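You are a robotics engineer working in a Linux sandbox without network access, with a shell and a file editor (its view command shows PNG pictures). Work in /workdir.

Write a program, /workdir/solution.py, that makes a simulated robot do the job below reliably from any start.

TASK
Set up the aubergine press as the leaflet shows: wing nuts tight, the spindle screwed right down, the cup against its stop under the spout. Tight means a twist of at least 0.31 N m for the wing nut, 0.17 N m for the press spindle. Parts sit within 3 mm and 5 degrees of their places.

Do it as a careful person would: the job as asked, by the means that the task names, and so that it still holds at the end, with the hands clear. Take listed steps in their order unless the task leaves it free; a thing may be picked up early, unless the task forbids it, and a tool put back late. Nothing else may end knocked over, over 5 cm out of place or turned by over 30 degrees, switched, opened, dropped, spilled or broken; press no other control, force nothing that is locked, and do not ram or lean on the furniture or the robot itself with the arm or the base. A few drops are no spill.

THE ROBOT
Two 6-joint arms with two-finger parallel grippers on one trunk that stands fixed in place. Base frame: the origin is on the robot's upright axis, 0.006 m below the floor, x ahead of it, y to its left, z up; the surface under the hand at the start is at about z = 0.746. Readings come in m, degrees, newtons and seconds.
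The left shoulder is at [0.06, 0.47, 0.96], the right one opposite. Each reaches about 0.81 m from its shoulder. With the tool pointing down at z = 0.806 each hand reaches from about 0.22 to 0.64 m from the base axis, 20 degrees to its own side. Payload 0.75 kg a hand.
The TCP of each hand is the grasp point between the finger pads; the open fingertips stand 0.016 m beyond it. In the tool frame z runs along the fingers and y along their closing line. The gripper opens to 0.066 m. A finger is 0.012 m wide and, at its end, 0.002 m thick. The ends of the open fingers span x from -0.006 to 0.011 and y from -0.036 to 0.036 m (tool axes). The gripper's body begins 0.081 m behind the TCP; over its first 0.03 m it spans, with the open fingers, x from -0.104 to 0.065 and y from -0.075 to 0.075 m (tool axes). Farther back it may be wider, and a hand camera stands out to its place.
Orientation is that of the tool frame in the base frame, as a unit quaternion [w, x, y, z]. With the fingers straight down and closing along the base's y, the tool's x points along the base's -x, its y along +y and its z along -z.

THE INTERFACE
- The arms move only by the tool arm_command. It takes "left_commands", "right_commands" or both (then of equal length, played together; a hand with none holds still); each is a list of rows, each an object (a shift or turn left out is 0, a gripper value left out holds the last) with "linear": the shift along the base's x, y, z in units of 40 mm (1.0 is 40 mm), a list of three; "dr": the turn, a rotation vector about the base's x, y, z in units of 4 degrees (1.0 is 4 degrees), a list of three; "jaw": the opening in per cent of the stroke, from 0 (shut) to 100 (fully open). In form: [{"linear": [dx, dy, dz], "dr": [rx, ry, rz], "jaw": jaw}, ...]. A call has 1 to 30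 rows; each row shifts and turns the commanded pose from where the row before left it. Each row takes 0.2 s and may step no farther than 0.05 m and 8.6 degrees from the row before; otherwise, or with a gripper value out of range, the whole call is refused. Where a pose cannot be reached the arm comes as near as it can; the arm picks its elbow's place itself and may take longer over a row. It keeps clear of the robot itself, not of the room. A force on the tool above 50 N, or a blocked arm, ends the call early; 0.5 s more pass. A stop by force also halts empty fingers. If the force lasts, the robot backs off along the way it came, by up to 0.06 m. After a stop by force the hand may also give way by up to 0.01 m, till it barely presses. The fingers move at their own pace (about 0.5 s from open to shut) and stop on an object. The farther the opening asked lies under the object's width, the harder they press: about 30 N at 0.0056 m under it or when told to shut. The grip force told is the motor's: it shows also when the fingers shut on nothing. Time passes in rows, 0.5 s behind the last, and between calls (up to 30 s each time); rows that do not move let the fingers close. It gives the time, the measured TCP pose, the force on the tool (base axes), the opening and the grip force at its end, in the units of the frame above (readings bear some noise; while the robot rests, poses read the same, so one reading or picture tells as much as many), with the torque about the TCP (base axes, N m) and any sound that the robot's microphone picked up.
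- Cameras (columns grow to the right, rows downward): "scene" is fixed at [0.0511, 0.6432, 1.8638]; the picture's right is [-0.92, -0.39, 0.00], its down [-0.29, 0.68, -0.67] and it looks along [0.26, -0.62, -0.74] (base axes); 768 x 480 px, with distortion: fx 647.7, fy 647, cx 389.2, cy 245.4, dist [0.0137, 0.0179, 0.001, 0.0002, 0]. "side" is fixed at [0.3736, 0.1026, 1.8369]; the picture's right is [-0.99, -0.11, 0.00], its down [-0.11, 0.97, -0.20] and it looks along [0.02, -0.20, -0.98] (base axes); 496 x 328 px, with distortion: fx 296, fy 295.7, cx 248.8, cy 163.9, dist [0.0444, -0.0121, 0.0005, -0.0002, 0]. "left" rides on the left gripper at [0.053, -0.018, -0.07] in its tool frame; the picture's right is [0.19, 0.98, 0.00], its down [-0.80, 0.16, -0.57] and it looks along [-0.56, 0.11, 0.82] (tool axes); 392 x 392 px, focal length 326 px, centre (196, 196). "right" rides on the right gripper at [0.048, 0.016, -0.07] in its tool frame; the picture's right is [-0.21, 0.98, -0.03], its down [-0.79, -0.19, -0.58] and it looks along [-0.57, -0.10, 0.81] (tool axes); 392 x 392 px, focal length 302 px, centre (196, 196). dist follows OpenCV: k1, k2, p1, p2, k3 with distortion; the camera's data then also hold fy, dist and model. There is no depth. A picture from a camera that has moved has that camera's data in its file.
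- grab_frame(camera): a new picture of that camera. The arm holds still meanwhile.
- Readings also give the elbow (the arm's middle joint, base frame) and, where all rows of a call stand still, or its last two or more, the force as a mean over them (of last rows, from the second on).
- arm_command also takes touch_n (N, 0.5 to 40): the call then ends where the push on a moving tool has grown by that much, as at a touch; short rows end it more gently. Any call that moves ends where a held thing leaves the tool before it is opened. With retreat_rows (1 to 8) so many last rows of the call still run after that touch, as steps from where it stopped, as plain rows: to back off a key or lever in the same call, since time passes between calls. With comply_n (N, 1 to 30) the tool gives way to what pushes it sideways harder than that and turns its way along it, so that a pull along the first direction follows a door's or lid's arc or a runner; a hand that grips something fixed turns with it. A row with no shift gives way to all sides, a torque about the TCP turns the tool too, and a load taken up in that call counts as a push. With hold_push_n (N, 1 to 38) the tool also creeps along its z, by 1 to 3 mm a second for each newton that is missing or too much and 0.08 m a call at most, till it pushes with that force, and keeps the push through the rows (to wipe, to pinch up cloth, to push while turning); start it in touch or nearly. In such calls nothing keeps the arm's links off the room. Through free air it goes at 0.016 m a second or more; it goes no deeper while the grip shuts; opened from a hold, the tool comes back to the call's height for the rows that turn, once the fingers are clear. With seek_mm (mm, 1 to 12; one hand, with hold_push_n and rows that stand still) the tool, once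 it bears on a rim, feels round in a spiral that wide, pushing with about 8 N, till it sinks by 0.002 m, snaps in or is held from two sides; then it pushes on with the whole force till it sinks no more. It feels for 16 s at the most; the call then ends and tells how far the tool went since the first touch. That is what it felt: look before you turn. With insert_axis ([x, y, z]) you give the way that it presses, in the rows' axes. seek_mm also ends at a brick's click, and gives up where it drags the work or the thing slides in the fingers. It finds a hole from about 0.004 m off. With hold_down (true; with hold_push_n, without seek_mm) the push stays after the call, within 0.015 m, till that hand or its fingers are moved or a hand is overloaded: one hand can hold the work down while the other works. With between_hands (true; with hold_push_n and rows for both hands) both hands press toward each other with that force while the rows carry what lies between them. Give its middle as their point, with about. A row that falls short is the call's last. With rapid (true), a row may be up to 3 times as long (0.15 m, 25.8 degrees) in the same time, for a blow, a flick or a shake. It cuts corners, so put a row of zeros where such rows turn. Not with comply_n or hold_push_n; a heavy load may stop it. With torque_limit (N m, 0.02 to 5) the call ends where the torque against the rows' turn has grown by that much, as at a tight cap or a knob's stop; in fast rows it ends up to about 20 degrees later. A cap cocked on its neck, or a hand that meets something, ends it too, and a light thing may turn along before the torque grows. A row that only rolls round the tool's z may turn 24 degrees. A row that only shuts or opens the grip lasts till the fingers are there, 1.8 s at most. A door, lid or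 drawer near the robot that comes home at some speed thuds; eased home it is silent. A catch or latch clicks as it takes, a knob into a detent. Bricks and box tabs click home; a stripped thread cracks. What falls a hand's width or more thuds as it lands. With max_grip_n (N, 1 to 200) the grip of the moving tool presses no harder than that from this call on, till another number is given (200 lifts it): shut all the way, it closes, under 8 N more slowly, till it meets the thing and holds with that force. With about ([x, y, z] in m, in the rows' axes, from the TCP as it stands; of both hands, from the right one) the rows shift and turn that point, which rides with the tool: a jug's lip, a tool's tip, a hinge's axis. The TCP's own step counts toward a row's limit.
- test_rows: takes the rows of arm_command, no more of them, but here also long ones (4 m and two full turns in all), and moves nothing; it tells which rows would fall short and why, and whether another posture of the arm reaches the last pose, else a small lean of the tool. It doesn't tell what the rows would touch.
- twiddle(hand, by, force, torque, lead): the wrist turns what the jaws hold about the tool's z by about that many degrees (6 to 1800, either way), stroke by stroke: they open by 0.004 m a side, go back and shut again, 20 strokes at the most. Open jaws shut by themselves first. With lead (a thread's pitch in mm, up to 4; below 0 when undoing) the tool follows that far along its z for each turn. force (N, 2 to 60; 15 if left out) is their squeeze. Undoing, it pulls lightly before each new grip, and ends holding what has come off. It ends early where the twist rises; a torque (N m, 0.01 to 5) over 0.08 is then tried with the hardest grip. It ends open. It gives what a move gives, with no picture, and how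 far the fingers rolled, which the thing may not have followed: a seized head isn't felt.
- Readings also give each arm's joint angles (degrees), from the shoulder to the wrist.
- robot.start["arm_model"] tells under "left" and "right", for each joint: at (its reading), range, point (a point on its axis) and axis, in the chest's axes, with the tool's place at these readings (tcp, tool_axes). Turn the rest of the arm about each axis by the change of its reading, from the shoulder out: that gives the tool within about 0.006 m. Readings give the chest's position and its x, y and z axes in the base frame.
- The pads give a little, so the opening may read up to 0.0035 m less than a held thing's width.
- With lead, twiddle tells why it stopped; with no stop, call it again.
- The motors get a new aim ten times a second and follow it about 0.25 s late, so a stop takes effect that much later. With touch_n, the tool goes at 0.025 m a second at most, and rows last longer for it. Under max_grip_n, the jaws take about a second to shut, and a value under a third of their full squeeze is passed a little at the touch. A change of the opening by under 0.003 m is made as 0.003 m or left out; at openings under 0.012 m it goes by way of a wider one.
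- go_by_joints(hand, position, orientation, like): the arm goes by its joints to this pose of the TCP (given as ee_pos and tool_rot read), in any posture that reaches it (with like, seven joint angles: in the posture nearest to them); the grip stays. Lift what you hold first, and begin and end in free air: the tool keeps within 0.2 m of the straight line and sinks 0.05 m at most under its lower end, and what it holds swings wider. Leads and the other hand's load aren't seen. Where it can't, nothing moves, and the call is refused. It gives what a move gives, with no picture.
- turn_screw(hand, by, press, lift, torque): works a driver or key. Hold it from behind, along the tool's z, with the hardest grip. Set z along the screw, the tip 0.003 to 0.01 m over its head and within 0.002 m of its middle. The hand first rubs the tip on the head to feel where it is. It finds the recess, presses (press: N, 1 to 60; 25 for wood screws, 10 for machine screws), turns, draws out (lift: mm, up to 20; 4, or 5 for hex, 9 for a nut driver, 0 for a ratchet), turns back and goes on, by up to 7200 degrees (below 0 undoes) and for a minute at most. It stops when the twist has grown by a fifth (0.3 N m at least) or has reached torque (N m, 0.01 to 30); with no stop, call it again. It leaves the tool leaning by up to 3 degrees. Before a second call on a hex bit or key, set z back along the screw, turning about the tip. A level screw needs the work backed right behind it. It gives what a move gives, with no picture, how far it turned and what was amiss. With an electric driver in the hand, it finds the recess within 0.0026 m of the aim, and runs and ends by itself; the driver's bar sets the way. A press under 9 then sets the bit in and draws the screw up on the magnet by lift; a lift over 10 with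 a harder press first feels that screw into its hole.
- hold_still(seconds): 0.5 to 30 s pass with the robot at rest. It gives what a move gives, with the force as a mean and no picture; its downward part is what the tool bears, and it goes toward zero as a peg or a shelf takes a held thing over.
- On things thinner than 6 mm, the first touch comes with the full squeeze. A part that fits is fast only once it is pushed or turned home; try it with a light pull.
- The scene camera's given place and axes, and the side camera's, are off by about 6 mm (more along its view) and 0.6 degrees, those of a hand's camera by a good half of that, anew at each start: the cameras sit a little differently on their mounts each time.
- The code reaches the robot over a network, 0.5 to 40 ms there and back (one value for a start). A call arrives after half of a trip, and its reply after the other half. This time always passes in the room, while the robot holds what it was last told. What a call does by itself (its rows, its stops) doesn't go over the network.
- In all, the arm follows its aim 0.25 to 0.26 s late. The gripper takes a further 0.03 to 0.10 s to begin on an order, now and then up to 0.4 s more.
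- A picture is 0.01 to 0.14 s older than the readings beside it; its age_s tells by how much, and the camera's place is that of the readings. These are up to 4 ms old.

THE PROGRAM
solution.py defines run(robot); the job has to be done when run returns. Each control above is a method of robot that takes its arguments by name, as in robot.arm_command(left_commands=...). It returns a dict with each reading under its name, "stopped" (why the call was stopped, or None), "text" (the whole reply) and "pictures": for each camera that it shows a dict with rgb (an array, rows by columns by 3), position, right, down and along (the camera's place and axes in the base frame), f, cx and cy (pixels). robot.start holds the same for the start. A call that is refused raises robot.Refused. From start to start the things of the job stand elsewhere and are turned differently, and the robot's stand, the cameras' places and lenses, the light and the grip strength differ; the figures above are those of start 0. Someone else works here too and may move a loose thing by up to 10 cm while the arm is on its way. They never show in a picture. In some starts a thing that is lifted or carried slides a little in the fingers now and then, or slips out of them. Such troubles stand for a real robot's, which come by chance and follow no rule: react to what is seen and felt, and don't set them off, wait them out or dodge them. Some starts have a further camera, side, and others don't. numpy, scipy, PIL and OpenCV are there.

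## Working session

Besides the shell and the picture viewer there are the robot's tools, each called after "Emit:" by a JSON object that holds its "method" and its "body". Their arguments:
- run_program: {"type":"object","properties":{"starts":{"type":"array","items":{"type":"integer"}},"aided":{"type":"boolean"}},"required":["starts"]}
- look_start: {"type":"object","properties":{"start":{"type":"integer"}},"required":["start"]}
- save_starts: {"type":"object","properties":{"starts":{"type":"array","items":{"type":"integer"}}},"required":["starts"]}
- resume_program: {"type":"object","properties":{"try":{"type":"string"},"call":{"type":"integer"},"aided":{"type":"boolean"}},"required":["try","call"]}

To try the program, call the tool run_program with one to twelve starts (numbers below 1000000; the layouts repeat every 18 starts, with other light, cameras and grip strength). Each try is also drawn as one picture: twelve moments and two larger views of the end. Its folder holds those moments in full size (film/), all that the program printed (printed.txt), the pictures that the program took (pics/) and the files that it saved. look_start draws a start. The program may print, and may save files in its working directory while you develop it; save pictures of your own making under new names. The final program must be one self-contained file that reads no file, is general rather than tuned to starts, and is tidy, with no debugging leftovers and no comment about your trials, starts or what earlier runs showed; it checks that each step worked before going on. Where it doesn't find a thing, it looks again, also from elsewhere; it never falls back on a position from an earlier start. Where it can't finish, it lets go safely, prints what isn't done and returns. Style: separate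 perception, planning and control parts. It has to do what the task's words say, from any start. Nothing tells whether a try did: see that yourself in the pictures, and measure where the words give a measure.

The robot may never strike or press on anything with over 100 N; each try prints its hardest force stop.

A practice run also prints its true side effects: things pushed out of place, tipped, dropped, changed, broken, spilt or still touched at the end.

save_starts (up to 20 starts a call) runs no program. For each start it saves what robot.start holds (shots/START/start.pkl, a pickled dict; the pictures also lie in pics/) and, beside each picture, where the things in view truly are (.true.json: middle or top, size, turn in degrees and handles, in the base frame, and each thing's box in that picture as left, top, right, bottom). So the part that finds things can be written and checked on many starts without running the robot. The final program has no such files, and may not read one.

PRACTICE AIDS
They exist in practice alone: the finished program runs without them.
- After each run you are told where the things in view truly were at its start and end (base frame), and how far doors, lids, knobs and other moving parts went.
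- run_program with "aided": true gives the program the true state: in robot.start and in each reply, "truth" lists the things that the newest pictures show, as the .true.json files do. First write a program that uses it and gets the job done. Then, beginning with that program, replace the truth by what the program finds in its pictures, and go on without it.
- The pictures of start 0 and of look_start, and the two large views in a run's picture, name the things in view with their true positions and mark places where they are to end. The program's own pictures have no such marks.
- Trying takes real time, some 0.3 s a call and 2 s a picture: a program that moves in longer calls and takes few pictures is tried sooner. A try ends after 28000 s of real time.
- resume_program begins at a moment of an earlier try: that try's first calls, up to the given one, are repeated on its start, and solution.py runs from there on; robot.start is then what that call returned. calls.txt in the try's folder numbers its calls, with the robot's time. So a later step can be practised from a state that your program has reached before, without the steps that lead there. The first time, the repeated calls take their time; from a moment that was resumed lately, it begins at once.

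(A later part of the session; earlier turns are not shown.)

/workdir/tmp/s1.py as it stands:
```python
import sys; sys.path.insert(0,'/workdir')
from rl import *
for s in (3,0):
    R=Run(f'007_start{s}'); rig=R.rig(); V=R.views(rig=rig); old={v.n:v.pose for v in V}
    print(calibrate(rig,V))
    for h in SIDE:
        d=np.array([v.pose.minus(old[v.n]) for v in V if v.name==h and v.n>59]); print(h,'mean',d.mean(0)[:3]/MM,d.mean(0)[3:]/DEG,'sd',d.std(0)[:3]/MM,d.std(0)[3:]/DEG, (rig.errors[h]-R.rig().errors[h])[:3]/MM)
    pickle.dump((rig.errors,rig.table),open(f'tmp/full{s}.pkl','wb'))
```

```bash
cd /workdir && cat src/h_job.py src/i_steps.py
```

```text
# ======================================================================================
# Skills: looking, taking, setting down, screwing
# ======================================================================================

# Viewpoints high above the table: bearing from the shoulder toward the middle, reach, height, turn, lean, roll.
SURVEY = ((0, 0.28, 1.09, 0, -25, 0), (5, 0.42, 1.12, 25, -10, 15), (8, 0.49, 1.10, 60, 15, 0),
          (20, 0.40, 1.06, -15, 5, -20), (25, 0.29, 1.14, 10, -15, 0), (30, 0.44, 1.06, -35, -15, 0),
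          (35, 0.56, 1.10, 20, 40, 20), (42, 0.42, 1.12, 0, 0, -15), (45, 0.58, 1.06, -45, 25, 0),
          (55, 0.45, 1.06, 15, -15, 10), (58, 0.48, 1.10, -70, 5, -10), (50, 0.58, 1.08, -10, 45, 0))


class Skills:
    def __init__(self, robot):
        self.link = Link(robot)
        self.rig = Rig(robot.start)
        self.scene = Scene(self.rig)
        self.planner = Planner(self.rig, self.scene)
        self.arms = {hand: Arm(self.link, self.rig, hand) for hand in SIDE}
        self.origins = {}
        self.fixed_cameras = [name for name in robot.start["pictures"] if name not in SIDE]

    @property
    def plan(self):
        self.planner.note_arms(self.link.joints(), self.link.openings())
        return self.planner

    def view(self, camera):
        return self.rig.view(camera, self.link.picture(camera), self.link.joints(), self.link.openings())

    def move(self, hand, q):
        self.arms[hand].travel(self.plan.route(hand, q), 0.7 if hand in self.scene.held else 1.0)

    def rest_posture(self, hand):
        return inverse(hand, Pose(shoulder(hand) + [0.24, 0.1 * SIDE[hand], 0.13], tool_axes(20 * DEG * SIDE[hand], 0)))

    def is_parked(self, hand):
        return np.abs(self.arms[hand].q - self.rest_posture(hand)).max() < 5 * DEG

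    def park(self, hand):
        if not self.is_parked(hand):
            self.move(hand, self.rest_posture(hand))

    def survey(self, offset=0.0):
        """Pictures of the whole table from both hands and the fixed cameras."""
        views = [self.view(camera) for camera in self.fixed_cameras]
        for hand, arm in self.arms.items():
            inward = -SIDE[hand] * DEG
            for way, reach, height, turn, lean, roll in SURVEY:
                place = level(shoulder(hand)) + reach * along(way * inward + offset) + height * UP
                axes = tool_axes((way + turn) * inward, lean * DEG, roll * inward)
                arm.travel([arm.q, inverse(hand, Pose(place, axes))])
                views.append(self.view(hand))
            arm.travel([arm.q, self.rest_posture(hand)])
        return views

    def get_ready(self):
        """Calibrates the arms and finds the press and its parts."""
        for hand, arm in self.arms.items():
            arm.travel([arm.q, self.rest_posture(hand)])
            arm.relax()
        views, missing = [], ["table"]
        for offset in (0, 8 * DEG, -8 * DEG):
            views += self.survey(offset)
            calibrate(self.rig, views)
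            missing = self.scene.search_all(views)
            if not missing:
                return
        raise Trouble("not found: " + ", ".join(missing))

    def look(self, hand, points, distance, count=2, screens=(), views=()):
        """Adds pictures of these points by one hand's camera, each from another side."""
        views = list(views)
        for _ in range(count):
            self.move(hand, self.plan.lookout(hand, points, distance, [v.pose.p for v in views], screens))
            views.append(self.view(hand))
        return views

    def refit(self, name, views, spread):
        """Corrects where a thing stands; tells whether all the views show it there."""
        fit = self.scene.fit(name, self.scene.things[name], views, spread)
        if fit and fit.weakest > 0.75 * GOOD_FIT[fit.thing.kind]:
            self.scene.things[name] = fit.thing
            return True
        return False

    def refit_held(self, hand, views, spread):
        fit = EdgeFit(self.rig, self.scene.held[hand], views, spread, self.scene.others(None), hand)
        if fit.quality > 0.9 * GOOD_FIT[fit.thing.kind]:
            self.scene.held[hand] = fit.thing
            return True
        return False

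    def find(self, name):
        """Looks for a thing that is not where it was: about that place first, then all over the table."""
        last = self.scene.things[name]
        hand = "left" if last.pose.p[1] > -0.05 else "right"
        self.park(OTHER[hand])
        below = level(last.pose.p) + self.rig.table * UP
        around = np.array([below + 0.08 * along(a * DEG) + 0.02 * UP for a in range(0, 360, 45)])
        views = self.look(hand, around, 0.36, 3, [Thing("zone", Pose(below), solids=[Tube(130, 0, 60)])])
        if not self.scene.search_again(name, views + [self.view(camera) for camera in self.fixed_cameras]):
            self.park(hand)
            if not self.scene.search_again(name, self.survey()):
                raise Trouble(f"the {name} is not to be found")

    def reach(self, name, hand, hold, opening):
        """Takes two close looks at a thing and sets the open fingers about it; tells whether it was at its place."""
        arm, things = self.arms[hand], self.scene.things
        self.park(OTHER[hand])
        arm.jaws(JAW_STROKE)
        eye = approach(things[name].pose @ hold)[0] @ self.rig.mount(hand).p
        self.move(hand, self.plan.lookout(hand, things[name].surface()[::4], 0.19, [eye]))
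        views = [self.view(hand)]
        if not self.refit(name, views, upright_leeway(PARTS[name], 2)):
            return False
        self.move(hand, self.rig.joints(hand, approach(things[name].pose @ hold)[0]))
        views.append(self.view(hand))
        if not any(self.refit(name, chosen, upright_leeway(PARTS[name], 2)) for chosen in (views, views[1:])):
            return False
        _, above, grasp = approach(things[name].pose @ hold)
        arm.jaws(opening)
        arm.slide(above)
        arm.settle(above, aside=1.5 * MM, height=4 * MM)
        arm.slide(grasp.shifted(2 * MM * UP), 0.25)
        arm.settle(grasp, height=1.3 * MM)
        return True

    def grasp(self, hand, thing, grip):
        """Shuts the fingers; tells whether they stopped at the thing's width."""
        arm = self.arms[hand]
        arm.jaws(0.0, HANDLING[thing.kind].force)
        say("opening %.1f for %.1f" % (arm.opening / MM, grip.width * thing.scale))
        return arm.opening > 1 * MM and -4.5 < arm.opening / MM - grip.width * thing.scale < 3 + 0.1 * grip.width

    def take(self, name, leg):
        """Picks a thing up; tells whether that worked."""
        hand, things = leg.hold.hand, self.scene.things
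        arm = self.arms[hand]
        things[name] = things[name].at(leg.start)
        if not self.reach(name, hand, leg.hold.tool, opening_for(leg.hold.grip)):
            return False
        if not self.grasp(hand, things[name], leg.hold.grip):
            arm.jaws(opening_for(leg.hold.grip))
            self.withdraw(hand)
            return False
        held = arm.tool.inverse() @ things[name].pose
        held = held.shifted([0, leg.hold.tool.inverse().p[1] - held.p[1], 0])
        self.origins[hand] = name, things[name].pose
        self.scene.held[hand] = things.pop(name).at(held)
        arm.lift(HANDLING[PARTS[name]].lift * MM)
        say("load %.1f" % arm.load, tr(PARTS[name], arm.tool.p))
        self.refit_held(hand, [self.view(hand)], leeway((1.5, 1, 1.5), (3, 3, 3)))
        return True

    def measure(self, hand, base, points):
        """Sees, with both hands' cameras, where the held thing is against its base."""
        views = self.look(OTHER[hand], points, 0.17 + norm(np.ptp(points, axis=0)) / 2, views=[self.view(hand)])
        self.park(OTHER[hand])
        if base:
            self.refit(base, views, leeway((1.5, 1.5, 1), (0, 0, 0.3 * (base in SYMMETRY))))
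        return any(self.refit_held(hand, views, leeway((2 * wide,) * 3, (3 * wide,) * 3)) for wide in (1, 3))

    def tool_for(self, hand, pose):
        """The tool's pose that brings the held thing to this pose."""
        return pose @ self.scene.held[hand].pose.inverse()

    def withdraw(self, hand):
        away, above, _ = approach(self.arms[hand].tool)
        self.arms[hand].slide(above, 0.3)
        self.arms[hand].slide(away)

    def let_go(self, hand, pose=None):
        """Opens the hand, takes it away, and notes where the thing comes to rest."""
        arm = self.arms[hand]
        held, width = self.scene.held.pop(hand), arm.opening
        self.scene.things[self.origins[hand][0]] = held.at(pose or arm.tool @ held.pose)
        arm.load = 0.0
        arm.relax()
        arm.jaws(width + 8 * MM)
        arm.jaws(width + 21 * MM)
        self.withdraw(hand)

    def insert(self, hand, base, seat, depth):
        """Lowers the held thing into its seat, a pose in its base's frame, which it enters from this height."""
        arm, things = self.arms[hand], self.scene.things
        hover = (depth + HOVER + 2 * MM * arm.load) * UP
        for _ in range(4):
            pose = things[base].pose @ seat if base else seat
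            self.move(hand, self.rig.joints(hand, self.tool_for(hand, pose).shifted(hover)))
            surface = self.scene.held[hand].at(pose.shifted((depth + HOVER / 2) * UP)).surface()
            if not self.measure(hand, base, surface[surface[:, 2] < surface[:, 2].min() + 0.03][::3]):
                continue
            pose = things[base].pose @ seat if base else seat
            goal, point = self.tool_for(hand, pose), self.scene.held[hand].pose.p
            arm.slide(goal.shifted((depth + 8 * MM) * UP), 0.3)
            arm.settle(goal.shifted((depth + 5 * MM) * UP), point, aside=0.7 * MM, turn=0.8 * DEG)
            if depth > 15 * MM:
                if arm.lower(goal.shifted((depth - 9 * MM) * UP), point) > 0:
                    say("blocked at the rim")
                    arm.slide(goal.shifted(hover), 0.3)
                    continue
                arm.slide(goal.shifted(6 * MM * UP), 0.3)
            left = arm.lower(goal.shifted(-10 * MM * UP), point) - 10 * MM
            say("left %.1f" % (left / MM), tr(self.scene.held[hand].kind, arm.tool @ point))
            if left < 4 * MM and (not base or self.scene.held[hand].kind not in THREADS or self.engage(hand)):
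                return
            arm.slide(arm.tool.shifted(hover - left * UP), 0.3)
        raise Trouble(f"the {self.origins[hand][0]} does not go into its seat")

    def engage(self, hand):
        """Turns the held thing into its thread; tells whether it then withstands a light pull."""
        arm = self.arms[hand]
        start, axis = arm.tool, arm.tool @ self.scene.held[hand].pose.p
        angle = -self.plan.room_to_turn(hand, axis)
        arm.swing(axis, angle, start.turned(angle * UP, axis).shifted(-3 * MM * UP), 0.5)
        low = arm.tool
        arm.slide(low.shifted(10 * MM * UP), 0.2)
        risen = arm.tool.p[2] - low.p[2]
        say("engage %.0f risen %.1f" % (angle / DEG, risen / MM), tr(self.scene.held[hand].kind), arm.opening)
        arm.relax()
        return risen < 5 * MM

    def centre(self, hand, pose):
        """Slides the held thing, just clear of what it stands on, to this pose."""
        arm, point = self.arms[hand], self.scene.held[hand].pose.p
        goal = self.tool_for(hand, pose.shifted(((arm.tool @ point)[2] - pose.p[2] + 1.5 * MM) * UP))
        way = level(goal.p - arm.tool.p)
        if norm(way) > 8 * MM:
            arm.slide(goal.shifted(-4 * MM * unit(way)), 0.15)
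        arm.settle(goal, point, 0.6 * MM, 1.2 * MM, tries=8)
        say("centred", arm.miss(goal, point)[:3] / MM, tr(self.scene.held[hand].kind, arm.tool @ point))

    def put_back(self, hand):
        """Sets the held thing down where it was taken or, failing that, on what is below it."""
        arm = self.arms[hand]
        try:
            self.insert(hand, None, self.origins[hand][1], HANDLING[self.scene.held[hand].kind].lift * MM - 20 * MM)
        except Trouble:
            if arm.opening > 1 * MM:
                arm.lower(arm.tool.shifted((self.rig.table + 0.02 - arm.tool.p[2]) * UP))
        self.let_go(hand)

    def make_safe(self):
        """Frees the hands after a mishap; tells whether a thing has slipped out of one."""
        lost = False
        for hand, arm in self.arms.items():
            if hand in self.scene.held:
                arm.jaws(0.0, HANDLING[self.scene.held[hand].kind].force)
                if arm.opening > 1 * MM:
                    self.put_back(hand)
                else:
                    lost = True
                    self.let_go(hand)
            elif not self.is_parked(hand):
                arm.jaws(arm.opening + 16 * MM)
                self.withdraw(hand)
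        return lost

    def screw_down(self, name):
        """Turns a started nut or spindle, stroke by stroke, until it is tight."""
        things, stance = self.scene.things, self.plan.stance(name)
        arm, thread = self.arms[stance.hand], THREADS[PARTS[name]]
        say("STANCE", stance.hand, "%.2f" % stance.cost, np.degrees(stance[2:]))
        heading, grip = next_stroke(things[name], stance)
        hold = things[name].pose.inverse() @ screwing_pose(things[name], grip, stance.lean, heading)
        if not self.reach(name, arm.hand, hold, JAW_STROKE):
            raise Trouble(f"the {name} is not on its thread")
        bears = False
        for _ in range(int(16 * thread.travel / thread.pitch)):
            grip = self.swing_back(name, stance)
            if self.grasp(arm.hand, things[name], grip):
                before = arm.heading
                twists = self.stroke(arm, things[name].pose.p, stance.low, thread, bears)
                turned = wrap(arm.heading - before)
                say("stroke %.0f" % (turned / DEG), np.array(twists), things[name].pose.p / MM, "%.0f" % (things[name].pose.yaw / DEG), tr(PARTS[name], things[name].pose.p))
                sunk = thread.pitch * MM * turned / (2 * math.pi)
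                things[name] = things[name].at(things[name].pose.turned(turned * UP).shifted(sunk * UP))
                bears = twists[-1] > thread.snug
                arm.relax()
                if is_tight(twists, thread):
                    arm.jaws(JAW_STROKE)
                    return self.withdraw(arm.hand)
            arm.jaws(JAW_STROKE)
        raise Trouble(f"the {name} does not get tight")

    def swing_back(self, name, stance):
        """Takes the open fingers to where the next stroke begins, as the hand's camera sees it; gives the grip."""
        arm, things = self.arms[stance.hand], self.scene.things
        heading, grip = next_stroke(things[name], stance)
        for _ in range(3):
            arm.swing(things[name].pose.p, wrap(heading - arm.heading),
                      screwing_pose(things[name], grip, stance.lean, heading), 1.2)
            views, planned = [self.view(arm.hand)], heading
            if not any(self.refit(name, views, leeway((wide, wide, wide), (0, 0, 8 * wide))) for wide in (0.7, 2.5)):
                raise Trouble(f"the {name} is not between the fingers")
            heading, grip = next_stroke(things[name], stance)
            if abs(heading - planned) < 6 * DEG:
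                break
        arm.settle(screwing_pose(things[name], grip, stance.lean, heading), (0, 0, 0), 1.2 * MM, 1.5 * MM, 2 * DEG, 8)
        return grip

    @staticmethod
    def stroke(arm, axis, end, thread, bears):
        """Turns to the end heading, in small steps once the thing bears; gives the twist after each step."""
        twists = [arm.twist]
        if not bears:
            try:
                arm.swing(axis, wrap(end - arm.heading), torque_limit=0.12)
                return [arm.twist]
            except Halted:
                pass
        while wrap(arm.heading - end) > 2 * DEG and not is_tight(twists, thread):
            arm.swing(axis, -5 * DEG, pace=0.5)
            twists.append(arm.twist)
            say("   step", tr("", axis), self_text(arm))
        return twists


def is_tight(twists, thread):
    """Whether the twist has reached its mark, or has stayed near it while the fingers began to slip."""
    firm = [twist for twist in twists[1:] if twist > thread.snug]
    return len(firm) >= 2 and twists[-1] > thread.tight or len(firm) >= 5




# ======================================================================================
# The job
# ======================================================================================

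BAR_SEAT = PLATE_TOP + TUBE_LENGTH
Step = namedtuple("Step", "name base point rim slack run_up", defaults=(None, 0.0))
Step.__doc__ = """A part, what it goes onto, its place there, and the height at which it first meets that. For a part
that nothing centres: how far off it may end, and how far in front of its place it is set down (mm)."""
STEPS = (
    Step("basket", "press", (0, 0, DISH_FLOOR), 81, 2.8),
    Step("plunger", "basket", (0, 0, 53), 81, 1.8),
    Step("first tube", "press", (0, ROD_OFFSET, PLATE_TOP), ROD_TOP),
    Step("second tube", "press", (0, -ROD_OFFSET, PLATE_TOP), ROD_TOP),
    Step("crossbar", "press", (0, 0, BAR_SEAT), ROD_TOP),
    Step("first nut", "press", (0, ROD_OFFSET, ROD_TOP), ROD_TOP),
    Step("second nut", "press", (0, -ROD_OFFSET, ROD_TOP), ROD_TOP),
    Step("spindle", "crossbar", (0, 0, BOSS_TOP), BOSS_TOP),
    Step("cup", "press", (CUP_PLACE + 1.3, 0, PLATE_TOP), PLATE_TOP, 2.2, 24),
)


def place_of(step, scene):
    base, kind = scene.things[step.base], PARTS[step.name]
    poses = spun(Pose(base.point(*step.point), rot_z(base.pose.yaw + 90 * DEG)), 180 if kind == "crossbar" else 10)
    if kind == "crossbar":  # its holes leave room for a cant, which eases a long reach
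        poses = [pose.turned(cant * DEG * pose.r[:, 0], pose @ (BAR_TOP / 3 * MM * UP))
                 for pose in poses for cant in (0, -4, 4, -8, 8)]
    entry = base.pose.r @ [-step.run_up, 0, step.rim - step.point[2]] * base.scale * MM + HOVER * UP
    return Place(poses, entry, -30 * DEG * (kind in THREADS))


class Job(Skills):
    def deal(self, first, second):
        """Shares two like parts between their two places in the easier way."""
        things = self.scene.things
        twins, costs = (things[first.name], things[second.name]), []
        for order in (twins, twins[::-1]):
            things[first.name], things[second.name] = order
            costs.append(self.plan.carry(first.name, place_of(first, self.scene))[0])
            del things[first.name]
            costs[-1] += self.plan.carry(second.name, place_of(second, self.scene))[0]
        say("deal", np.array(costs))
        things[first.name], things[second.name] = twins if costs[0] <= costs[1] else twins[::-1]

    def bring(self, step):
        """Carries a part to its seat or, if it has to change hands, to a free place on the table."""
        things, place = self.scene.things, place_of(step, self.scene)
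        cost, leg, spare = self.plan.carry(step.name, place)
        if cost == math.inf:
            raise Trouble(f"no hand can carry the {step.name} from where it lies")
        hand = leg.hold.hand
        say("LEG", step.name, hand, "%.2f" % leg.cost, "relay" if spare else "", "lean %.0f" % (180 - leg.hold.tool.tilt / DEG), "cant %.0f" % (leg.goal.tilt / DEG), leg.hold.grip[:2])
        if not self.take(step.name, leg):
            self.find(step.name)
        elif spare:
            self.insert(hand, None, leg.goal, 0.0)
            self.let_go(hand, leg.goal)
        else:
            inward = things[step.base].pose.inverse()
            self.insert(hand, step.base, inward @ leg.goal.shifted(level(place.entry)), place.entry[2] - HOVER)
            if step.slack:
                self.centre(hand, things[step.base].pose @ inward @ leg.goal)
            yaw = (self.arms[hand].tool @ self.scene.held[hand].pose).yaw
            self.let_go(hand, Pose(things[step.base].point(*step.point), rot_z(yaw)))

    def offset(self, step):
        return self.scene.things[step.name].pose.p - self.scene.things[step.base].point(*step.point)

    def in_place(self, step):
        """Looks whether a part sits where it belongs."""
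        things, kind = self.scene.things, PARTS[step.name]
        if norm(level(self.offset(step))) > 0.02:
            return False
        points, views = things[step.name].surface()[::4], []
        hand = min(SIDE, key=lambda side: norm(self.arms[side].tool.p - points.mean(0)))
        spread = upright_leeway(kind, 2) + leeway((0, 0, 1), (1, 1, 0))
        self.arms[hand].jaws(JAW_STROKE)
        for count in (2, 1, 1):
            views = self.look(hand, points, 0.14 + norm(np.ptp(points, axis=0)) / 2, count, views=views)
            self.refit(step.base, views[-2:], leeway((1.5, 1.5, 1), (0, 0, 0.3 * (step.base in SYMMETRY))))
            if any(self.refit(step.name, views[-2:], wide * spread) for wide in (1, 3)):
                break
        else:
            self.find(step.name)
        offset, sunk = self.offset(step) / MM, THREADS[kind].travel if kind in THREADS else 0
        say("CHECK", step.name, offset, "tilt %.1f" % (things[step.name].pose.tilt / DEG), tr(kind, things[step.name].pose.p))
        return (norm(offset[:2]) < (step.slack or 3.5) and -6 - sunk < offset[2] < 3
                and things[step.name].pose.tilt < 4.5 * DEG)

    def tighten(self, step):
        """Screws a part down and checks that it has gone the whole way."""
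        self.screw_down(step.name)
        say("TIGHT", step.name, self.offset(step) / MM, tr(PARTS[step.name], self.scene.things[step.name].pose.p))
        if self.offset(step)[2] / MM > 3.5 - THREADS[PARTS[step.name]].travel:
            raise Trouble(f"the {step.name} binds before it is down")

    def assemble(self, step):
        """Goes on, from whatever the cameras show, until a part is in its place."""
        mishaps, lost = [], False
        for _ in range(12):
            try:
                if lost:
                    self.find(step.name)
                    lost = False
                if self.in_place(step):
                    return self.tighten(step) if PARTS[step.name] in THREADS else None
                self.bring(step)
            except Trouble as mishap:
                say("MISHAP", mishap)
                mishaps.append(mishap)
                lost = self.make_safe() or lost
                if len(mishaps) == 4:
                    raise
        raise Trouble(f"the {step.name} could not be brought to its place")

    def work(self):
        for step, following in zip(STEPS, STEPS[1:] + STEPS[:1]):
            say("=====", step.name, "clock %.0f" % self.link.reply["clock"])
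            if PARTS[step.name] == PARTS[following.name]:
                self.deal(step, following)
            self.assemble(step)
            self.scene.loose.remove(step.name)

    def clear_hands(self):
        for _, hand in itertools.product(range(3), SIDE):
            with suppress(Trouble):
                if self.scene.held:
                    self.make_safe()
                try:
                    self.park(hand)
                except Trouble:
                    self.withdraw(hand)


def run(robot):
    job = Job(robot)
    try:
        job.get_ready()
        job.work()
        print("The press is set up.")
    except Trouble as trouble:
        print(f"Stopped: {trouble}. Not done:", ", ".join(s.name for s in STEPS if s.name in job.scene.loose))
    finally:
        job.clear_hands()
```

```bash
cd /workdir && cat src/a_geom.py src/b_shapes.py src/e_scene.py
```

```text
"""Sets up the aubergine press with two soft six-joint arms.

Parts of this file: geometry, shapes, perception, planning, control, and the job itself.
Lengths are in metres and angles in radians unless a name says otherwise.
"""
import itertools
import math
from collections import namedtuple
from contextlib import suppress

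import cv2
import numpy as np
from scipy import ndimage, sparse
from scipy.optimize import least_squares
from scipy.sparse.csgraph import connected_components
from scipy.spatial import ConvexHull
from scipy.spatial.transform import Rotation

DEG = math.pi / 180
MM = 1e-3
UP = np.array([0.0, 0.0, 1.0])
SIDE = {"left": 1.0, "right": -1.0}
OTHER = {"left": "right", "right": "left"}


class Trouble(Exception):
    """A step did not work out."""


# ======================================================================================
# Geometry and kinematics
# ======================================================================================

UPPER_ARM, FOREARM, HAND_LENGTH = 0.3059, 0.3000, 0.1997
ELBOW_CRANK = 11.2 * DEG


def norm(v):
    return np.linalg.norm(v, axis=-1)


def unit(v):
    v = np.asarray(v, float)
    return v / np.maximum(np.linalg.norm(v, axis=-1, keepdims=True), 1e-12)


def level(v):
    return np.asarray(v, float) * [1.0, 1.0, 0.0]


def bearing(v):
    return math.atan2(v[1], v[0])


def along(heading):
    return np.array([math.cos(heading), math.sin(heading), 0.0])


def wrap(angle, period=2 * math.pi):
    return (angle + period / 2) % period - period / 2


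def rot(vector):
    return cv2.Rodrigues(np.asarray(vector, float))[0]


def rotvec(matrix):
    return Rotation.from_matrix(matrix).as_rotvec()


def rot_z(a):
    c, s = math.cos(a), math.sin(a)
    return np.array([[c, -s, 0.0], [s, c, 0.0], [0.0, 0.0, 1.0]])


def rot_y(a):
    c, s = math.cos(a), math.sin(a)
    return np.array([[c, 0.0, s], [0.0, 1.0, 0.0], [-s, 0.0, c]])


def skew(v):
    s = np.zeros(v.shape + (3,))
    s[..., 0, 1], s[..., 0, 2], s[..., 1, 2] = -v[..., 2], v[..., 1], -v[..., 0]
    return s - np.swapaxes(s, -1, -2)


class Pose:
    """A rigid frame: origin p, axes in the columns of r."""

    def __init__(self, p=(0.0, 0.0, 0.0), r=None):
        self.p = np.array(p, float)
        self.r = np.eye(3) if r is None else r

    def __matmul__(self, other):
        if isinstance(other, Pose):
            return Pose(self.p + self.r @ other.p, self.r @ other.r)
        return np.asarray(other, float) @ self.r.T + self.p

    def inverse(self):
        return Pose(-self.r.T @ self.p, self.r.T)

    def local(self, points):
        return (points - self.p) @ self.r

    def shifted(self, by):
        return Pose(self.p + by, self.r)

    def turned(self, vector, about=None):
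        r = rot(vector)
        return Pose(self.p if about is None else about + r @ (self.p - about), r @ self.r)

    def minus(self, other):
        """The shift and the turn that lead from the other frame to this one."""
        return np.concatenate([self.p - other.p, rotvec(self.r @ other.r.T)])

    @property
    def yaw(self):
        return bearing(self.r[:, 0])

    @property
    def tilt(self):
        return math.acos(max(-1.0, min(1.0, self.r[2, 2])))


def tool_axes(heading, lean, roll=0.0):
    """Fingers leaning from straight down toward the heading; without roll they close level."""
    return rot_z(heading) @ rot_y(math.pi - lean) @ rot_z(roll)


def shoulder(hand):
    return np.array([0.06, 0.47 * SIDE[hand], 0.96])


def skeleton(hand, q):
    """Elbow, wrist and tool pose of the nominal arm."""
    m = -SIDE[hand]
    waist = rot_z(m * q[0])
    elbow = shoulder(hand) + UPPER_ARM * (waist @ rot_y(q[1] + ELBOW_CRANK))[:, 2]
    forearm = waist @ rot_y(q[1] + q[2])
    wrist = elbow + FOREARM * forearm[:, 2]
    r = forearm @ rot_z(m * q[3]) @ rot_y(q[4]) @ rot_z(m * q[5])
    return elbow, wrist, Pose(wrist + HAND_LENGTH * r[:, 2], r)


def forward(hand, q):
    return skeleton(hand, q)[2]


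def inverse(hand, tool):
    """Joints of the nominal arm, elbow up; beyond its reach the arm comes out stretched."""
    m = -SIDE[hand]
    w = tool.p - HAND_LENGTH * tool.r[:, 2] - shoulder(hand)
    d = math.sqrt(w @ w)
    c = max(-1.0, min(1.0, (d * d - UPPER_ARM ** 2 - FOREARM ** 2) / (2 * UPPER_ARM * FOREARM)))
    bend = math.acos(c)
    q1 = math.acos(w[2] / d) - math.atan2(FOREARM * math.sin(bend), UPPER_ARM + FOREARM * c) - ELBOW_CRANK
    q2 = bend + ELBOW_CRANK
    e = (rot_z(bearing(w)) @ rot_y(q1 + q2)).T @ tool.r
    return np.array([m * bearing(w), q1, q2, m * math.atan2(e[1, 2], e[0, 2]),
                     math.acos(max(-1.0, min(1.0, e[2, 2]))), m * math.atan2(e[2, 1], -e[2, 0])])


def jacobian(hand, q, point=(0.0, 0.0, 0.0)):
    """How a point of the tool frame shifts, and the tool turns, with each joint."""
    elbow, wrist, tool = skeleton(hand, q)
    m = -SIDE[hand]
    across = rot_z(m * q[0])[:, 1]
    axes = np.array([m * UP, across, across, m * unit(wrist - elbow), tool.r @ rot_z(-m * q[5])[:, 1], m * tool.r[:, 2]])
    hinges = np.array([shoulder(hand), shoulder(hand), elbow, wrist, wrist, wrist])
    return np.hstack([np.cross(axes, tool @ point - hinges), axes]).T


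def straight(start, goal, count):
    way = goal.minus(start)
    return [start.turned(t * way[3:]).shifted(t * way[:3]) for t in np.linspace(0, 1, count)]


def read_pose(reply, hand):
    w, x, y, z = reply[hand + "_tool_rot"]
    return Pose(reply[hand + "_ee_pos"], Rotation.from_quat([x, y, z, w]).as_matrix())


# ======================================================================================
# Shapes (in millimetres, at scale 1; the scale is measured at each start)
# ======================================================================================

def spaced(length):
    """Fractions at which an edge of this length is sampled."""
    count = int(min(max(1.5 * abs(length) ** 0.6, 2), 60))
    return (np.arange(count) + 0.5) / count


class Tube:
    """An upright cylinder. It may have a bore, have six lobes, or be a sector (middle, half width in degrees)."""

    def __init__(self, radius, low, high, bore=0.0, at=(0.0, 0.0), sector=(0, 180), lobes=0.0):
        self.radius, self.low, self.high, self.bore, self.lobes = radius, low, high, bore, lobes
        self.at = np.array([*at, 0.0])
        self.middle, self.half = np.radians(sector)
        points, tangents = [], []
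        for r, z in itertools.product((radius, bore) if bore else (radius,), (low, high)):
            a = self.middle + self.half * (2 * spaced(2 * self.half * r) - 1)
            outward = np.column_stack([np.cos(a), np.sin(a), 0 * a])
            points.append(self.at + (r + lobes * np.cos(6 * a))[:, None] * outward + z * UP)
            tangents.append(unit(r * np.cross(UP, outward) - 6 * lobes * np.sin(6 * a)[:, None] * outward))
        self.points, self.tangents = np.vstack(points), np.vstack(tangents)
        self.heights = np.outer(low + (high - low) * spaced(high - low), UP)

    def outline(self, eye):
        e = eye - self.at
        graze = math.acos(min(1.0, self.radius / max(math.hypot(e[0], e[1]), 1e-6)))
        flanks = [self.at + self.radius * along(a) + self.heights for a in (bearing(e) - graze, bearing(e) + graze)
                  if abs(wrap(a - self.middle)) <= self.half and not self.lobes]
        return (np.vstack([self.points] + flanks),
                np.vstack([self.tangents, np.tile(UP, (len(flanks) * len(self.heights), 1))]))

    def hides(self, eye, points):
        p, d = points - self.at, eye - points
        a, b = d[:, 0] ** 2 + d[:, 1] ** 2 + 1e-9, p[:, 0] * d[:, 0] + p[:, 1] * d[:, 1]
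        nearest = p[:, 0] ** 2 + p[:, 1] ** 2 - b * b / a
        planes = (np.array([[self.low + SKIN], [self.high - SKIN]]) - p[:, 2]) / (d[:, 2] + 1e-9)
        chord = np.sqrt(np.maximum((self.radius - SKIN) ** 2 - nearest, 0) / a)
        enter = np.maximum(np.maximum(planes.min(0), -b / a - chord), 0)
        leave = np.minimum(np.minimum(planes.max(0), -b / a + chord), 1)
        hidden = enter < leave
        if self.bore:
            walls = [self.distance(points + t[:, None] * d) < -SKIN / 2 for t in (enter, leave)]
            hidden &= walls[0] | walls[1]
        return hidden

    def distance(self, points):
        p = points - self.at
        r = np.hypot(p[..., 0], p[..., 1])
        aside = np.maximum(r - self.radius, self.bore - r) if self.bore else r - self.radius - self.lobes
        if self.half < 3:
            aside = np.maximum(aside, r * (abs(wrap(np.arctan2(p[..., 1], p[..., 0]) - self.middle)) - self.half))
        beyond = np.maximum(self.low - p[..., 2], p[..., 2] - self.high)
        return np.where((aside > 0) & (beyond > 0), np.hypot(aside, beyond), np.maximum(aside, beyond))


class Hull:
    """The convex body that some corners span."""

    def __init__(self, corners):
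        corners = np.array(corners, float)
        hull = ConvexHull(corners)
        self.planes = np.unique(hull.equations.round(5), axis=0)
        points, tangents, faces = [], [], []
        for i, neighbours in enumerate(hull.neighbors):
            for j in neighbours:
                if i < j and hull.equations[i, :3] @ hull.equations[j, :3] < 0.999:
                    a, b = corners[np.intersect1d(hull.simplices[i], hull.simplices[j])]
                    for share in spaced(norm(b - a)):
                        points.append(a + share * (b - a))
                        tangents.append(unit(b - a))
                        faces.append(hull.equations[[i, j]])
        self.points, self.tangents, self.faces = np.array(points), np.array(tangents), np.array(faces)
        self.sharp = (self.faces[:, 0, :3] * self.faces[:, 1, :3]).sum(1) < 0.6

    def outline(self, eye):
        facing = self.faces @ [*eye, 1.0] > 0
        drawn = self.sharp | (facing[:, 0] != facing[:, 1])
        return self.points[drawn], self.tangents[drawn]

    def hides(self, eye, points):
        gap = points @ self.planes[:, :3].T + self.planes[:, 3] + SKIN
        rate = (eye - points) @ self.planes[:, :3].T + 1e-9
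        enter = np.where(rate < 0, -gap / rate, 0).max(1, initial=0)
        return enter < np.where(rate > 0, -gap / rate, 1).min(1, initial=1)

    def distance(self, points):
        return (points @ self.planes[:, :3].T + self.planes[:, 3]).max(-1)


def box(xs, ys, zs):
    return Hull(list(itertools.product(xs, ys, zs)))


def cone(*rings):
    return Hull([1.004 * radius * along(a * DEG) + z * UP for radius, z in rings for a in range(0, 360, 12)])


class Thing:
    """A body made of tubes and hulls, at a pose and a scale."""

    def __init__(self, kind, pose, scale=1.0, solids=None):
        self.kind, self.pose, self.scale = kind, pose, scale
        self.solids = SHAPES[kind] if solids is None else solids

    def at(self, pose, scale=None):
        return Thing(self.kind, pose, scale or self.scale, self.solids)

    def point(self, x, y, z):
        return self.pose @ (np.array([x, y, z]) * self.scale * MM)

    def own(self, points):
        return self.pose.local(points) / (self.scale * MM)

    def outline(self, eye):
        """Points and tangents of the edges that an eye at this place sees."""
        e = self.own(eye)
        points, tangents = map(np.vstack, zip(*(s.outline(e) for s in self.solids)))
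        for solid in self.solids:
            seen = ~solid.hides(e, points)
            points, tangents = points[seen], tangents[seen]
        return self.pose @ (points * self.scale * MM), tangents @ self.pose.r.T

    def hides(self, eye, points):
        e, p = self.own(eye), self.own(points)
        return np.any([s.hides(e, p) for s in self.solids], axis=0)

    def distance(self, points):
        p = self.own(points)
        return np.min([s.distance(p) for s in self.solids], axis=0) * self.scale * MM

    def bounds_distance(self, points):
        """A quick figure that the distance is not under."""
        corners, p = np.vstack([s.points for s in self.solids]), self.own(points)
        return (np.maximum(corners.min(0) - p, p - corners.max(0)).max(-1) - 2) * self.scale * MM

    def surface(self):
        """Points on the thing's edges and on its upright faces."""
        layers = [s.points for s in self.solids]
        layers += [level(s.points[::3]) + h for s in self.solids if isinstance(s, Tube) for h in s.heights[1::3]]
        return self.pose @ (np.vstack(layers) * self.scale * MM)


def press_shape():
    solids = [box((-141.4, 80.4), (-116.1, 116.1), (0, PLATE_TOP)), cone((45, PLATE_TOP), (43, 22), (26, 27)),
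              Tube(25.8, 22, 68), cone((68.6, 67.5), (72.6, 86)), Tube(69.6, 85, 86),
              box((-92.9, -69), (-10.4, 10.4), (67.4, 70.5)),
              Tube(31.2, PLATE_TOP, 21.3, 26.7, at=(CUP_PLACE, 0), sector=(0, 90))]
    for s in (-1, 1):
        solids += [Tube(3.7, PLATE_TOP, ROD_TOP, at=(0, s * ROD_OFFSET)),
                   box((-92.9, -70), (s * 10.4, s * 13.0), (67.4, 81.7))]
    return solids


def wing(side):
    profile = ((6.5, 3), (12, 3), (23, 14.5), (21.8, 20), (19, 22.4), (15.5, 22.4), (12.5, 20.5), (6.5, 11))
    return Hull([(side * x, y, z) for x, z in profile for y in (-2.2, 2.2)])


def finger_shape(side, sections):
    return Hull([(x, side * y, z) for z, xs, ys in sections for x in xs for y in ys])


SKIN = 0.15
JAW_STROKE = 0.066
PLATE_TOP, DISH_FLOOR, ROD_TOP, ROD_OFFSET, CUP_PLACE = 15.0, 71.3, 195.4, 91.3, -105.3
TUBE_LENGTH, BAR_TOP, BOSS_TOP = 158.0, 14.1, 18.2
SHAPES = {
    "press": press_shape(),
    "basket": [Tube(48.3, 0, 81, 46.4), Tube(44, 0, 56.4)],
    "plunger": [Tube(43.7, 0, 13), Tube(15.1, 13, 45.7)],
    "tube": [Tube(10.05, 0, TUBE_LENGTH, 5.9)],
    "crossbar": [box((-109.3, 109.3), (-17.1, 17.1), (0, BAR_TOP)), Tube(14.3, BAR_TOP, BOSS_TOP, 7.6)]
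    + [Tube(5.9, BAR_TOP - 1, BAR_TOP, at=(s * ROD_OFFSET, 0)) for s in (-1, 1)],
    "nut": [Tube(9, 0, 11, 5.2), wing(-1), wing(1)],
    "spindle": [Tube(5.8, 0, 70.5), Tube(11.7, 70.5, 78.3), Tube(24.4, 78.3, 94.8, lobes=2.1)],
    "cup": [cone((24.3, 0), (28.6, 40.7)), Tube(25.1, 39.7, 40.7)],
    "block": [box((-101, 101), (-30.4, 30.4), (0, 32.5))],
    "leaflet": [Hull([(x, y, z) for x, z in ((-97, 0), (97, 0), (50, 268)) for y in (-212, 212)])],
    "gripper": [box((-19, 21), (-76, 76), (-106, -77)), box((-32, 28), (-28, 28), (-215, -106)),
                box((-107, -32), (-23, 23), (-146, -89))],
    "link": [Tube(33, -25, 325)],
    "trunk": [box((-300, 183), (-620, 620), (0, 838))] + [Tube(85, 835, 1000, at=(60, s * 470)) for s in (-1, 1)],
}
FINGER_SECTIONS = ((16, (-2, 8.5), (0, 1.5)), (-35, (-13, 19), (3.5, 22)), (-55, (-24, 31), (5.5, 26)),
                   (-80, (-17, 24), (6, 26)))
FINGERS = {s: [finger_shape(s, FINGER_SECTIONS[:2]), finger_shape(s, FINGER_SECTIONS[1:])] for s in (-1, 1)}


# ======================================================================================
# Perception: what stands where
# ======================================================================================

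PARTS = {"block": "block", "basket": "basket", "plunger": "plunger", "crossbar": "crossbar", "cup": "cup",
         "first tube": "tube", "second tube": "tube", "spindle": "spindle", "first nut": "nut", "second nut": "nut"}
FOOT_HEIGHTS = {"tube": (32.5, 0.0), "spindle": (5.0,)}
GOOD_FIT = {"press": 0.55, "leaflet": 0.4, "block": 0.58, "crossbar": 0.66, "basket": 0.55, "plunger": 0.55, "cup": 0.55,
            "tube": 0.5, "spindle": 0.52, "nut": 0.54}


def yaws_to_try(kind):
    period = SYMMETRY.get(kind)
    if period == 360:
        return np.radians(np.arange(-45, 46, 3))
    return np.radians(np.arange(0, period, 15 if kind in ("nut", "spindle") else 3)) if period else [0.0]


def upright_leeway(kind, shift_mm, scale=0.0):
    turn = 0 if kind not in SYMMETRY else 8 if kind in ("nut", "spindle") else 2
    return leeway((shift_mm, shift_mm, 0.6), (0.7 * (kind == "tube"),) * 2 + (turn,), scale)


class Scene:
    """The things that stand somewhere, by name, and those in the hands, in their tool frames."""

    def __init__(self, rig):
        self.rig, self.things, self.held, self.loose = rig, {}, {}, set(PARTS)

    def others(self, name):
        return [thing for other, thing in self.things.items() if other != name]

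    def fit(self, name, guess, views, spread):
        """The fitted thing, or None if the views don't bear it out."""
        fit = EdgeFit(self.rig, guess, views, spread, self.others(name))
        return fit if fit.quality > GOOD_FIT[guess.kind] else None

    def vacant(self, name, guess):
        """Whether no other thing takes up that place."""
        return all(np.mean(other.distance(guess.surface()) < 4 * MM) < 0.45 for other in self.others(name))

    def search(self, name, guesses, table_map, allowed=lambda thing: True, scale_spread=0.0):
        """Looks all over the table for a thing that stands as high, and is as large, as one of the guesses."""
        fits = []
        for guess in guesses:
            candidates = table_map.candidates(guess, yaws_to_try(guess.kind))
            for candidate in itertools.islice((c for c in candidates if allowed(c) and self.vacant(name, c)), 4):
                fits.append(self.fit(name, candidate, table_map.views, upright_leeway(guess.kind, 4, scale_spread)))
        best = max(filter(None, fits), key=lambda fit: fit.quality * fit.count ** 0.1, default=None)
        if best:
            self.things[name] = best.thing
        return best

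    def search_part(self, name, table_map):
        kind, scale = PARTS[name], self.things["press"].scale
        feet = [Pose((self.rig.table + height * scale * MM) * UP) for height in FOOT_HEIGHTS.get(kind, (0.0,))]
        return self.search(name, [Thing(kind, foot, scale) for foot in feet], table_map)

    def has_gone(self, name, views):
        """Whether the views show the thing's place well, but not the thing."""
        fit = EdgeFit(self.rig, self.things[name], views, upright_leeway(PARTS[name], 2), self.others(name))
        return fit.count > 100 and fit.quality < 0.85 * GOOD_FIT[PARTS[name]]

    def search_again(self, name, views):
        """Looks for a thing that has moved, and for the loose things that moved with it; tells whether it was found."""
        names = [other for other in PARTS if other == name or other in self.loose and self.has_gone(other, views)]
        last, table_map = {other: self.things.pop(other) for other in names}, TableMap(self.rig, views)
        missing = [other for other in names if not self.search_part(other, table_map)]
        self.things.update({other: last[other] for other in missing})
        return name not in missing

    def search_all(self, views):
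        """Looks for the press and all about it; gives the names of the parts that are missing."""
        table_map, floor = TableMap(self.rig, views), Pose(self.rig.table * UP)
        self.things.clear()
        if not self.search("press", [Thing("press", floor, s) for s in (0.92, 1.0)], table_map, scale_spread=0.03):
            return ["press"]
        self.search("leaflet", [Thing("leaflet", floor, s) for s in (0.96, 1.0, 1.04)], table_map,
                    lambda thing: self.things["press"].pose.local(thing.pose.p)[0] > 0.15, 0.02)
        return [name for name in PARTS if not self.search_part(name, table_map)]
```

```bash
cd /workdir && cat exp/s1.py; cat dev/wrap.py; cat build.py; ls exp tmp; ls tries 2>/dev/null | tail -30; ls
```

```text
def tip_angle(a,axis,pt): return bearing(a.tool@pt-axis)
def experiment(j):
    h='left'; a=j.arms[h]; a.load=0; things=j.scene.things; step=STEPS[5]
    a.relax()
    held=j.scene.held[h]; point=held.pose.p
    pose=Pose(things['press'].point(*step.point),rot_z((a.tool@held.pose).yaw)); goal=j.tool_for(h,pose)
    a.slide(goal.shifted(16*MM*UP),0.3); a.relax()
    a.settle(goal.shifted(12*MM*UP),point,aside=1*MM,height=4*MM)
    say('settled',a.miss(goal,point)[:3]/MM,tr('nut',pose.p))
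    say(a.lower(goal.shifted(-10*MM*UP),point)/MM-10,tr('nut',pose.p))
    say(j.engage(h))
    j.let_go(h,Pose(pose.p,rot_z((a.tool@held.pose).yaw)))
    say(j.in_place(step))
    nut=things['first nut']; axis=nut.pose.p.copy(); pt=np.array([3,0,13])*MM
    a.jaws(0.0)
    axes=tool_axes(bearing(axis-shoulder(h)),48*DEG)
    def at(ang,sunk=0): return Pose(axis+nut.scale*MM*(18*along(ang)+15*UP)-sunk*UP-axes@pt,axes)
    ang=nut.pose.yaw+90*DEG
    say([ (j.rig.joints(h,at(t))/DEG) for t in (0,1,2,3,4,5)])
    j.move(h,j.rig.joints(h,at(ang).shifted(0.025*UP))); a.relax(); a.slide(at(ang),0.3)
    turned=0; stuck=0
    for i in range(36):
        ang=tip_angle(a,axis,pt); sunk=turned/2/math.pi*1.25*MM*nut.scale
        try: a.follow([j.rig.joints(h,at(ang-k*18*DEG,sunk)) for k in range(1,6)],1)
        except Halted as e: say(e)
        d=wrap(ang-tip_angle(a,axis,pt)); turned+=d; p=a.tool@pt-axis
        say('stir %.0f r %.1f z %.1f at %.0f'%(d/DEG,norm(p[:2])/MM,(p[2]+sunk)/MM,(ang-d)/DEG),tr('nut',axis),np.round(j.link.reply[h+'_force']))
        if d<45*DEG: break
    a.relax(); j.withdraw(h); say('turned',turned/DEG,tr('nut',axis))


# ---- development wrapper ----
import pickle,time,base64,zlib,traceback
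np.set_printoptions(precision=2,suppress=True,linewidth=220)
DEV=dict(calls=[],fits=[],views={},n=0,job=None,t0=time.time())
def _pt(t): return (t.kind,t.pose.p.copy(),t.pose.r.copy(),t.scale)
def _tp(t): return Thing(t[0],Pose(t[1],t[2]),t[3])
def _snap(j):
    return dict(mounts={k:(m.p,m.r) for k,m in j.rig.mounts.items()},errors={k:e.copy() for k,e in j.rig.errors.items()},table=j.rig.table,
        things={k:_pt(t) for k,t in j.scene.things.items()},held={k:_pt(t) for k,t in j.scene.held.items()},
        arms={h:{k:(v.copy() if hasattr(v,'copy') else v) for k,v in vars(a).items() if k not in('link','rig')} for h,a in j.arms.items()},fixed=list(j.fixed_cameras),loose=set(j.scene.loose),origins={h:(n,p.p,p.r) for h,(n,p) in j.origins.items()})
def _restore(j,s):
    j.rig.mounts={k:Pose(*m) for k,m in s['mounts'].items()}; j.rig.errors=s['errors']; j.rig.table=s['table']
    j.scene.things.update({k:_tp(t) for k,t in s['things'].items()}); j.scene.held.update({k:_tp(t) for k,t in s['held'].items()})
    for h,a in j.arms.items(): vars(a).update(s['arms'][h])
    j.fixed_cameras=s['fixed']; j.scene.loose=s.get('loose',set(PARTS)); j.origins={h:(o[0],Pose(*o[1:])) for h,o in s.get('origins',{}).items()}
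_LOG=open('say.txt','w')
def say(*a): print('[%d]'%DEV['n'],*a,flush=True,file=_LOG)
class _Robot:
    def __init__(s,r,start=None): s.r=r; s.start=start or r.start; s.Refused=r.Refused
    def __getattr__(s,name):
        def f(**k):
            if DEV['calls'] and DEV['job']:
                a=DEV['calls'][-1]['state']['arms']; st=DEV['calls'][-1]['state']=_snap(DEV['job'])
                for h in a: st['arms'][h]={**a[h],'bias':st['arms'][h]['bias']}
            DEV['n']+=1
            where='>'.join(f.name for f in traceback.extract_stack()[4:-1] if f.name not in('call','send','<listcomp>'))
            try: r=getattr(s.r,name)(**k)
            except s.Refused as e: say('REFUSED',name,e); raise
            if r.get('stopped'): say('STOPPED',r['stopped'],where)
            if r.get('truth'): DEV['truth']={**DEV.get('truth',{}),'now':r['truth']}
            for l in r['text'].splitlines():
                if 'sound' in l or 'heard' in l: say('SOUND',l,where)
            small={**r,'pictures':{n:{a:b for a,b in p.items() if a!='rgb'} for n,p in (r.get('pictures') or {}).items()}}
            DEV['calls'].append(dict(n=DEV['n'],name=name,args=k,reply=small,where=where,state=_snap(DEV['job'])))
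            return r
        return f
_vi=View.__init__
def _view_init(s,*a):
    _vi(s,*a); s.n=DEV['n']; DEV['views'][s.n]=(s.name,s.joints,s.openings)
View.__init__=_view_init
_fi=EdgeFit.__init__
def _fit_init(s,rig,guess,views,spread,others=(),hand=None):
    _fi(s,rig,guess,views,spread,others,hand)
    DEV['fits'].append(dict(n=DEV['n'],guess=_pt(guess),thing=_pt(s.thing),views=[v.n for v in views],spread=spread,others=[_pt(o) for o in others],hand=hand,quality=s.quality,count=s.count))
    if len(views)<9: say('  fit#%d'%(len(DEV['fits'])-1),guess.kind,hand or '',[v.n for v in views],'q%.2f n%d'%(s.quality,s.count),'d',s.change[:3]/MM,s.change[3:6]/DEG)
EdgeFit.__init__=_fit_init
def run(robot):
    R=pickle.loads(zlib.decompress(base64.b64decode(RESUME))) if RESUME else None
    j=DEV['job']=(globals().get('Job') or Skills)(_Robot(robot,R and {**R['reply'],**{k:v for k,v in robot.start.items()},'pictures':{}}))
    if R: _restore(j,R['state']); DEV['n']=R['n']
    try: experiment(j)
    except Exception as e: say(traceback.format_exc()); print('FAILED',DEV['n'],repr(e),'>'.join(f.name for f in traceback.extract_tb(e.__traceback__)[2:]))
    finally:
        say('real time %.0f s, cpu %.0f s'%(time.time()-DEV['t0'],time.process_time()))
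        pickle.dump({k:DEV[k] for k in('calls','fits','views')},open('log.pkl','wb'))
TN={'basket':'basket','plunger':'plunger','tube':'tube','crossbar':'crossbar','nut':'nut','spindle':'spindle','cup':'cup','block':'block'}
def tr(kind,near=None):
    T=[t for t in DEV.get('truth',{}).get('now',[]) if kind in t['name']]
    if near is not None and T: T=[min(T,key=lambda t:norm(np.array([*t['centre'][:2],t['foot_top_z'][0]])-near))]
    return ' ; '.join('%s yaw %s tilt %s z %s'%(t['centre'],t['yaw'],t['tilt'],t['foot_top_z'])+''.join(' %s=%s'%kv for kv in t.items() if kv[0] not in('name','centre','yaw','tilt','foot_top_z','size')) for t in T)
def self_text(a):
    r=a.link.reply; return 'head %.1f F %s T %s roll %.2f open %.1f'%(a.heading/DEG,r[a.hand+'_force'],r[a.hand+'_ft_torque'],-a.tool.r[:,2]@r[a.hand+'_ft_torque'],a.opening/MM)
def rng(j,h,tool,c):
    ok=lambda a: strain(j.rig.joints(h,tool.turned(a*DEG*UP,c)))<math.inf
    lo=hi=0
    while ok(lo-3) and lo>-180: lo-=3
    while ok(hi+3) and hi<180: hi+=3
    return lo,hi
def rep(j,h,tag,kind='nut',i=0):
    a=j.arms[h]; r=j.link.reply
    say(tag,tr(kind).split(';')[i],'F',r[h+'_force'],'T',r[h+'_ft_torque'],'open %.1f'%(a.opening/MM),'aim-q',(a.aim+a.band(a.q)[0]-a.q)/DEG)
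#!/usr/bin/env python3
"""build.py final | build.py EXP [RUN CALL]"""
import sys,glob,pickle,zlib,base64,re
src=''.join(open(f).read() for f in sorted(glob.glob('/workdir/src/[a-z]_*.py')))
if sys.argv[1]=='final':
    src=re.sub(r'(?m)^ *say\(.*\n','',src)
else:
    R=None
    if len(sys.argv)>2:
        C=pickle.load(open(f'/workdir/runs/{sys.argv[2]}/log.pkl','rb'))['calls']; n=int(sys.argv[3]); C=[c for c in C if c['n']<=n]
        print(C[-1]['n'],C[-1]['name'],C[-1]['where'])
        rep=[c['reply'] for c in C if 'left_ee_pos' in c['reply']][-1]
        R=base64.b64encode(zlib.compress(pickle.dumps(dict(n=n,state=C[-1]['state'],reply=rep)))).decode()
    src+=open('/workdir/dev/wrap.py').read()+f'RESUME={R!r}\n'+open(f'/workdir/exp/{sys.argv[1]}.py').read()
import lint; lint.check(src,sys.argv[1]=='final'); compile(src,'solution.py','exec'); open('/workdir/solution.py','w').write(src)
exp:
all.py
e1.py
e2.py
e3.py
n1.py
nut.py
s1.py
tour.py
x1.py
x2.py
x3.py
x4.py

tmp:
P0.pkl
a.png
all.py
anc.py
cal0.pkl
cal1.pkl
cal2.pkl
cal7.pkl
cov.py
det.py
drift.py
fitm.py
fitm2.py
full0.pkl
full3.pkl
kp.py
lay.py
layouts.pkl
leaf.png
left.png
m1.py
m2.py
measure.py
moved.py
o.txt
ortho.py
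plan.py
right.png
s1.py
s2.py
s3.py
s4.py
sc0.png
sc1.png
sc2.png
sfm.py
sfm0.pkl
sfm1.pkl
sfm2.pkl
sfm7.pkl
sh.py
sid3.pkl
sid3.py
sid4.py
steps.py
sysid.py
sysid2.py
t.py
t2.py
tq.pkl
tq.py
tri.py
build.py
dev
ed.py
exp
lg.sh
lib.py
lint.py
mont.py
pics
plot.py
py
rl.py
runs
shots
solution.py
src
src_v14
start0
tmp
```

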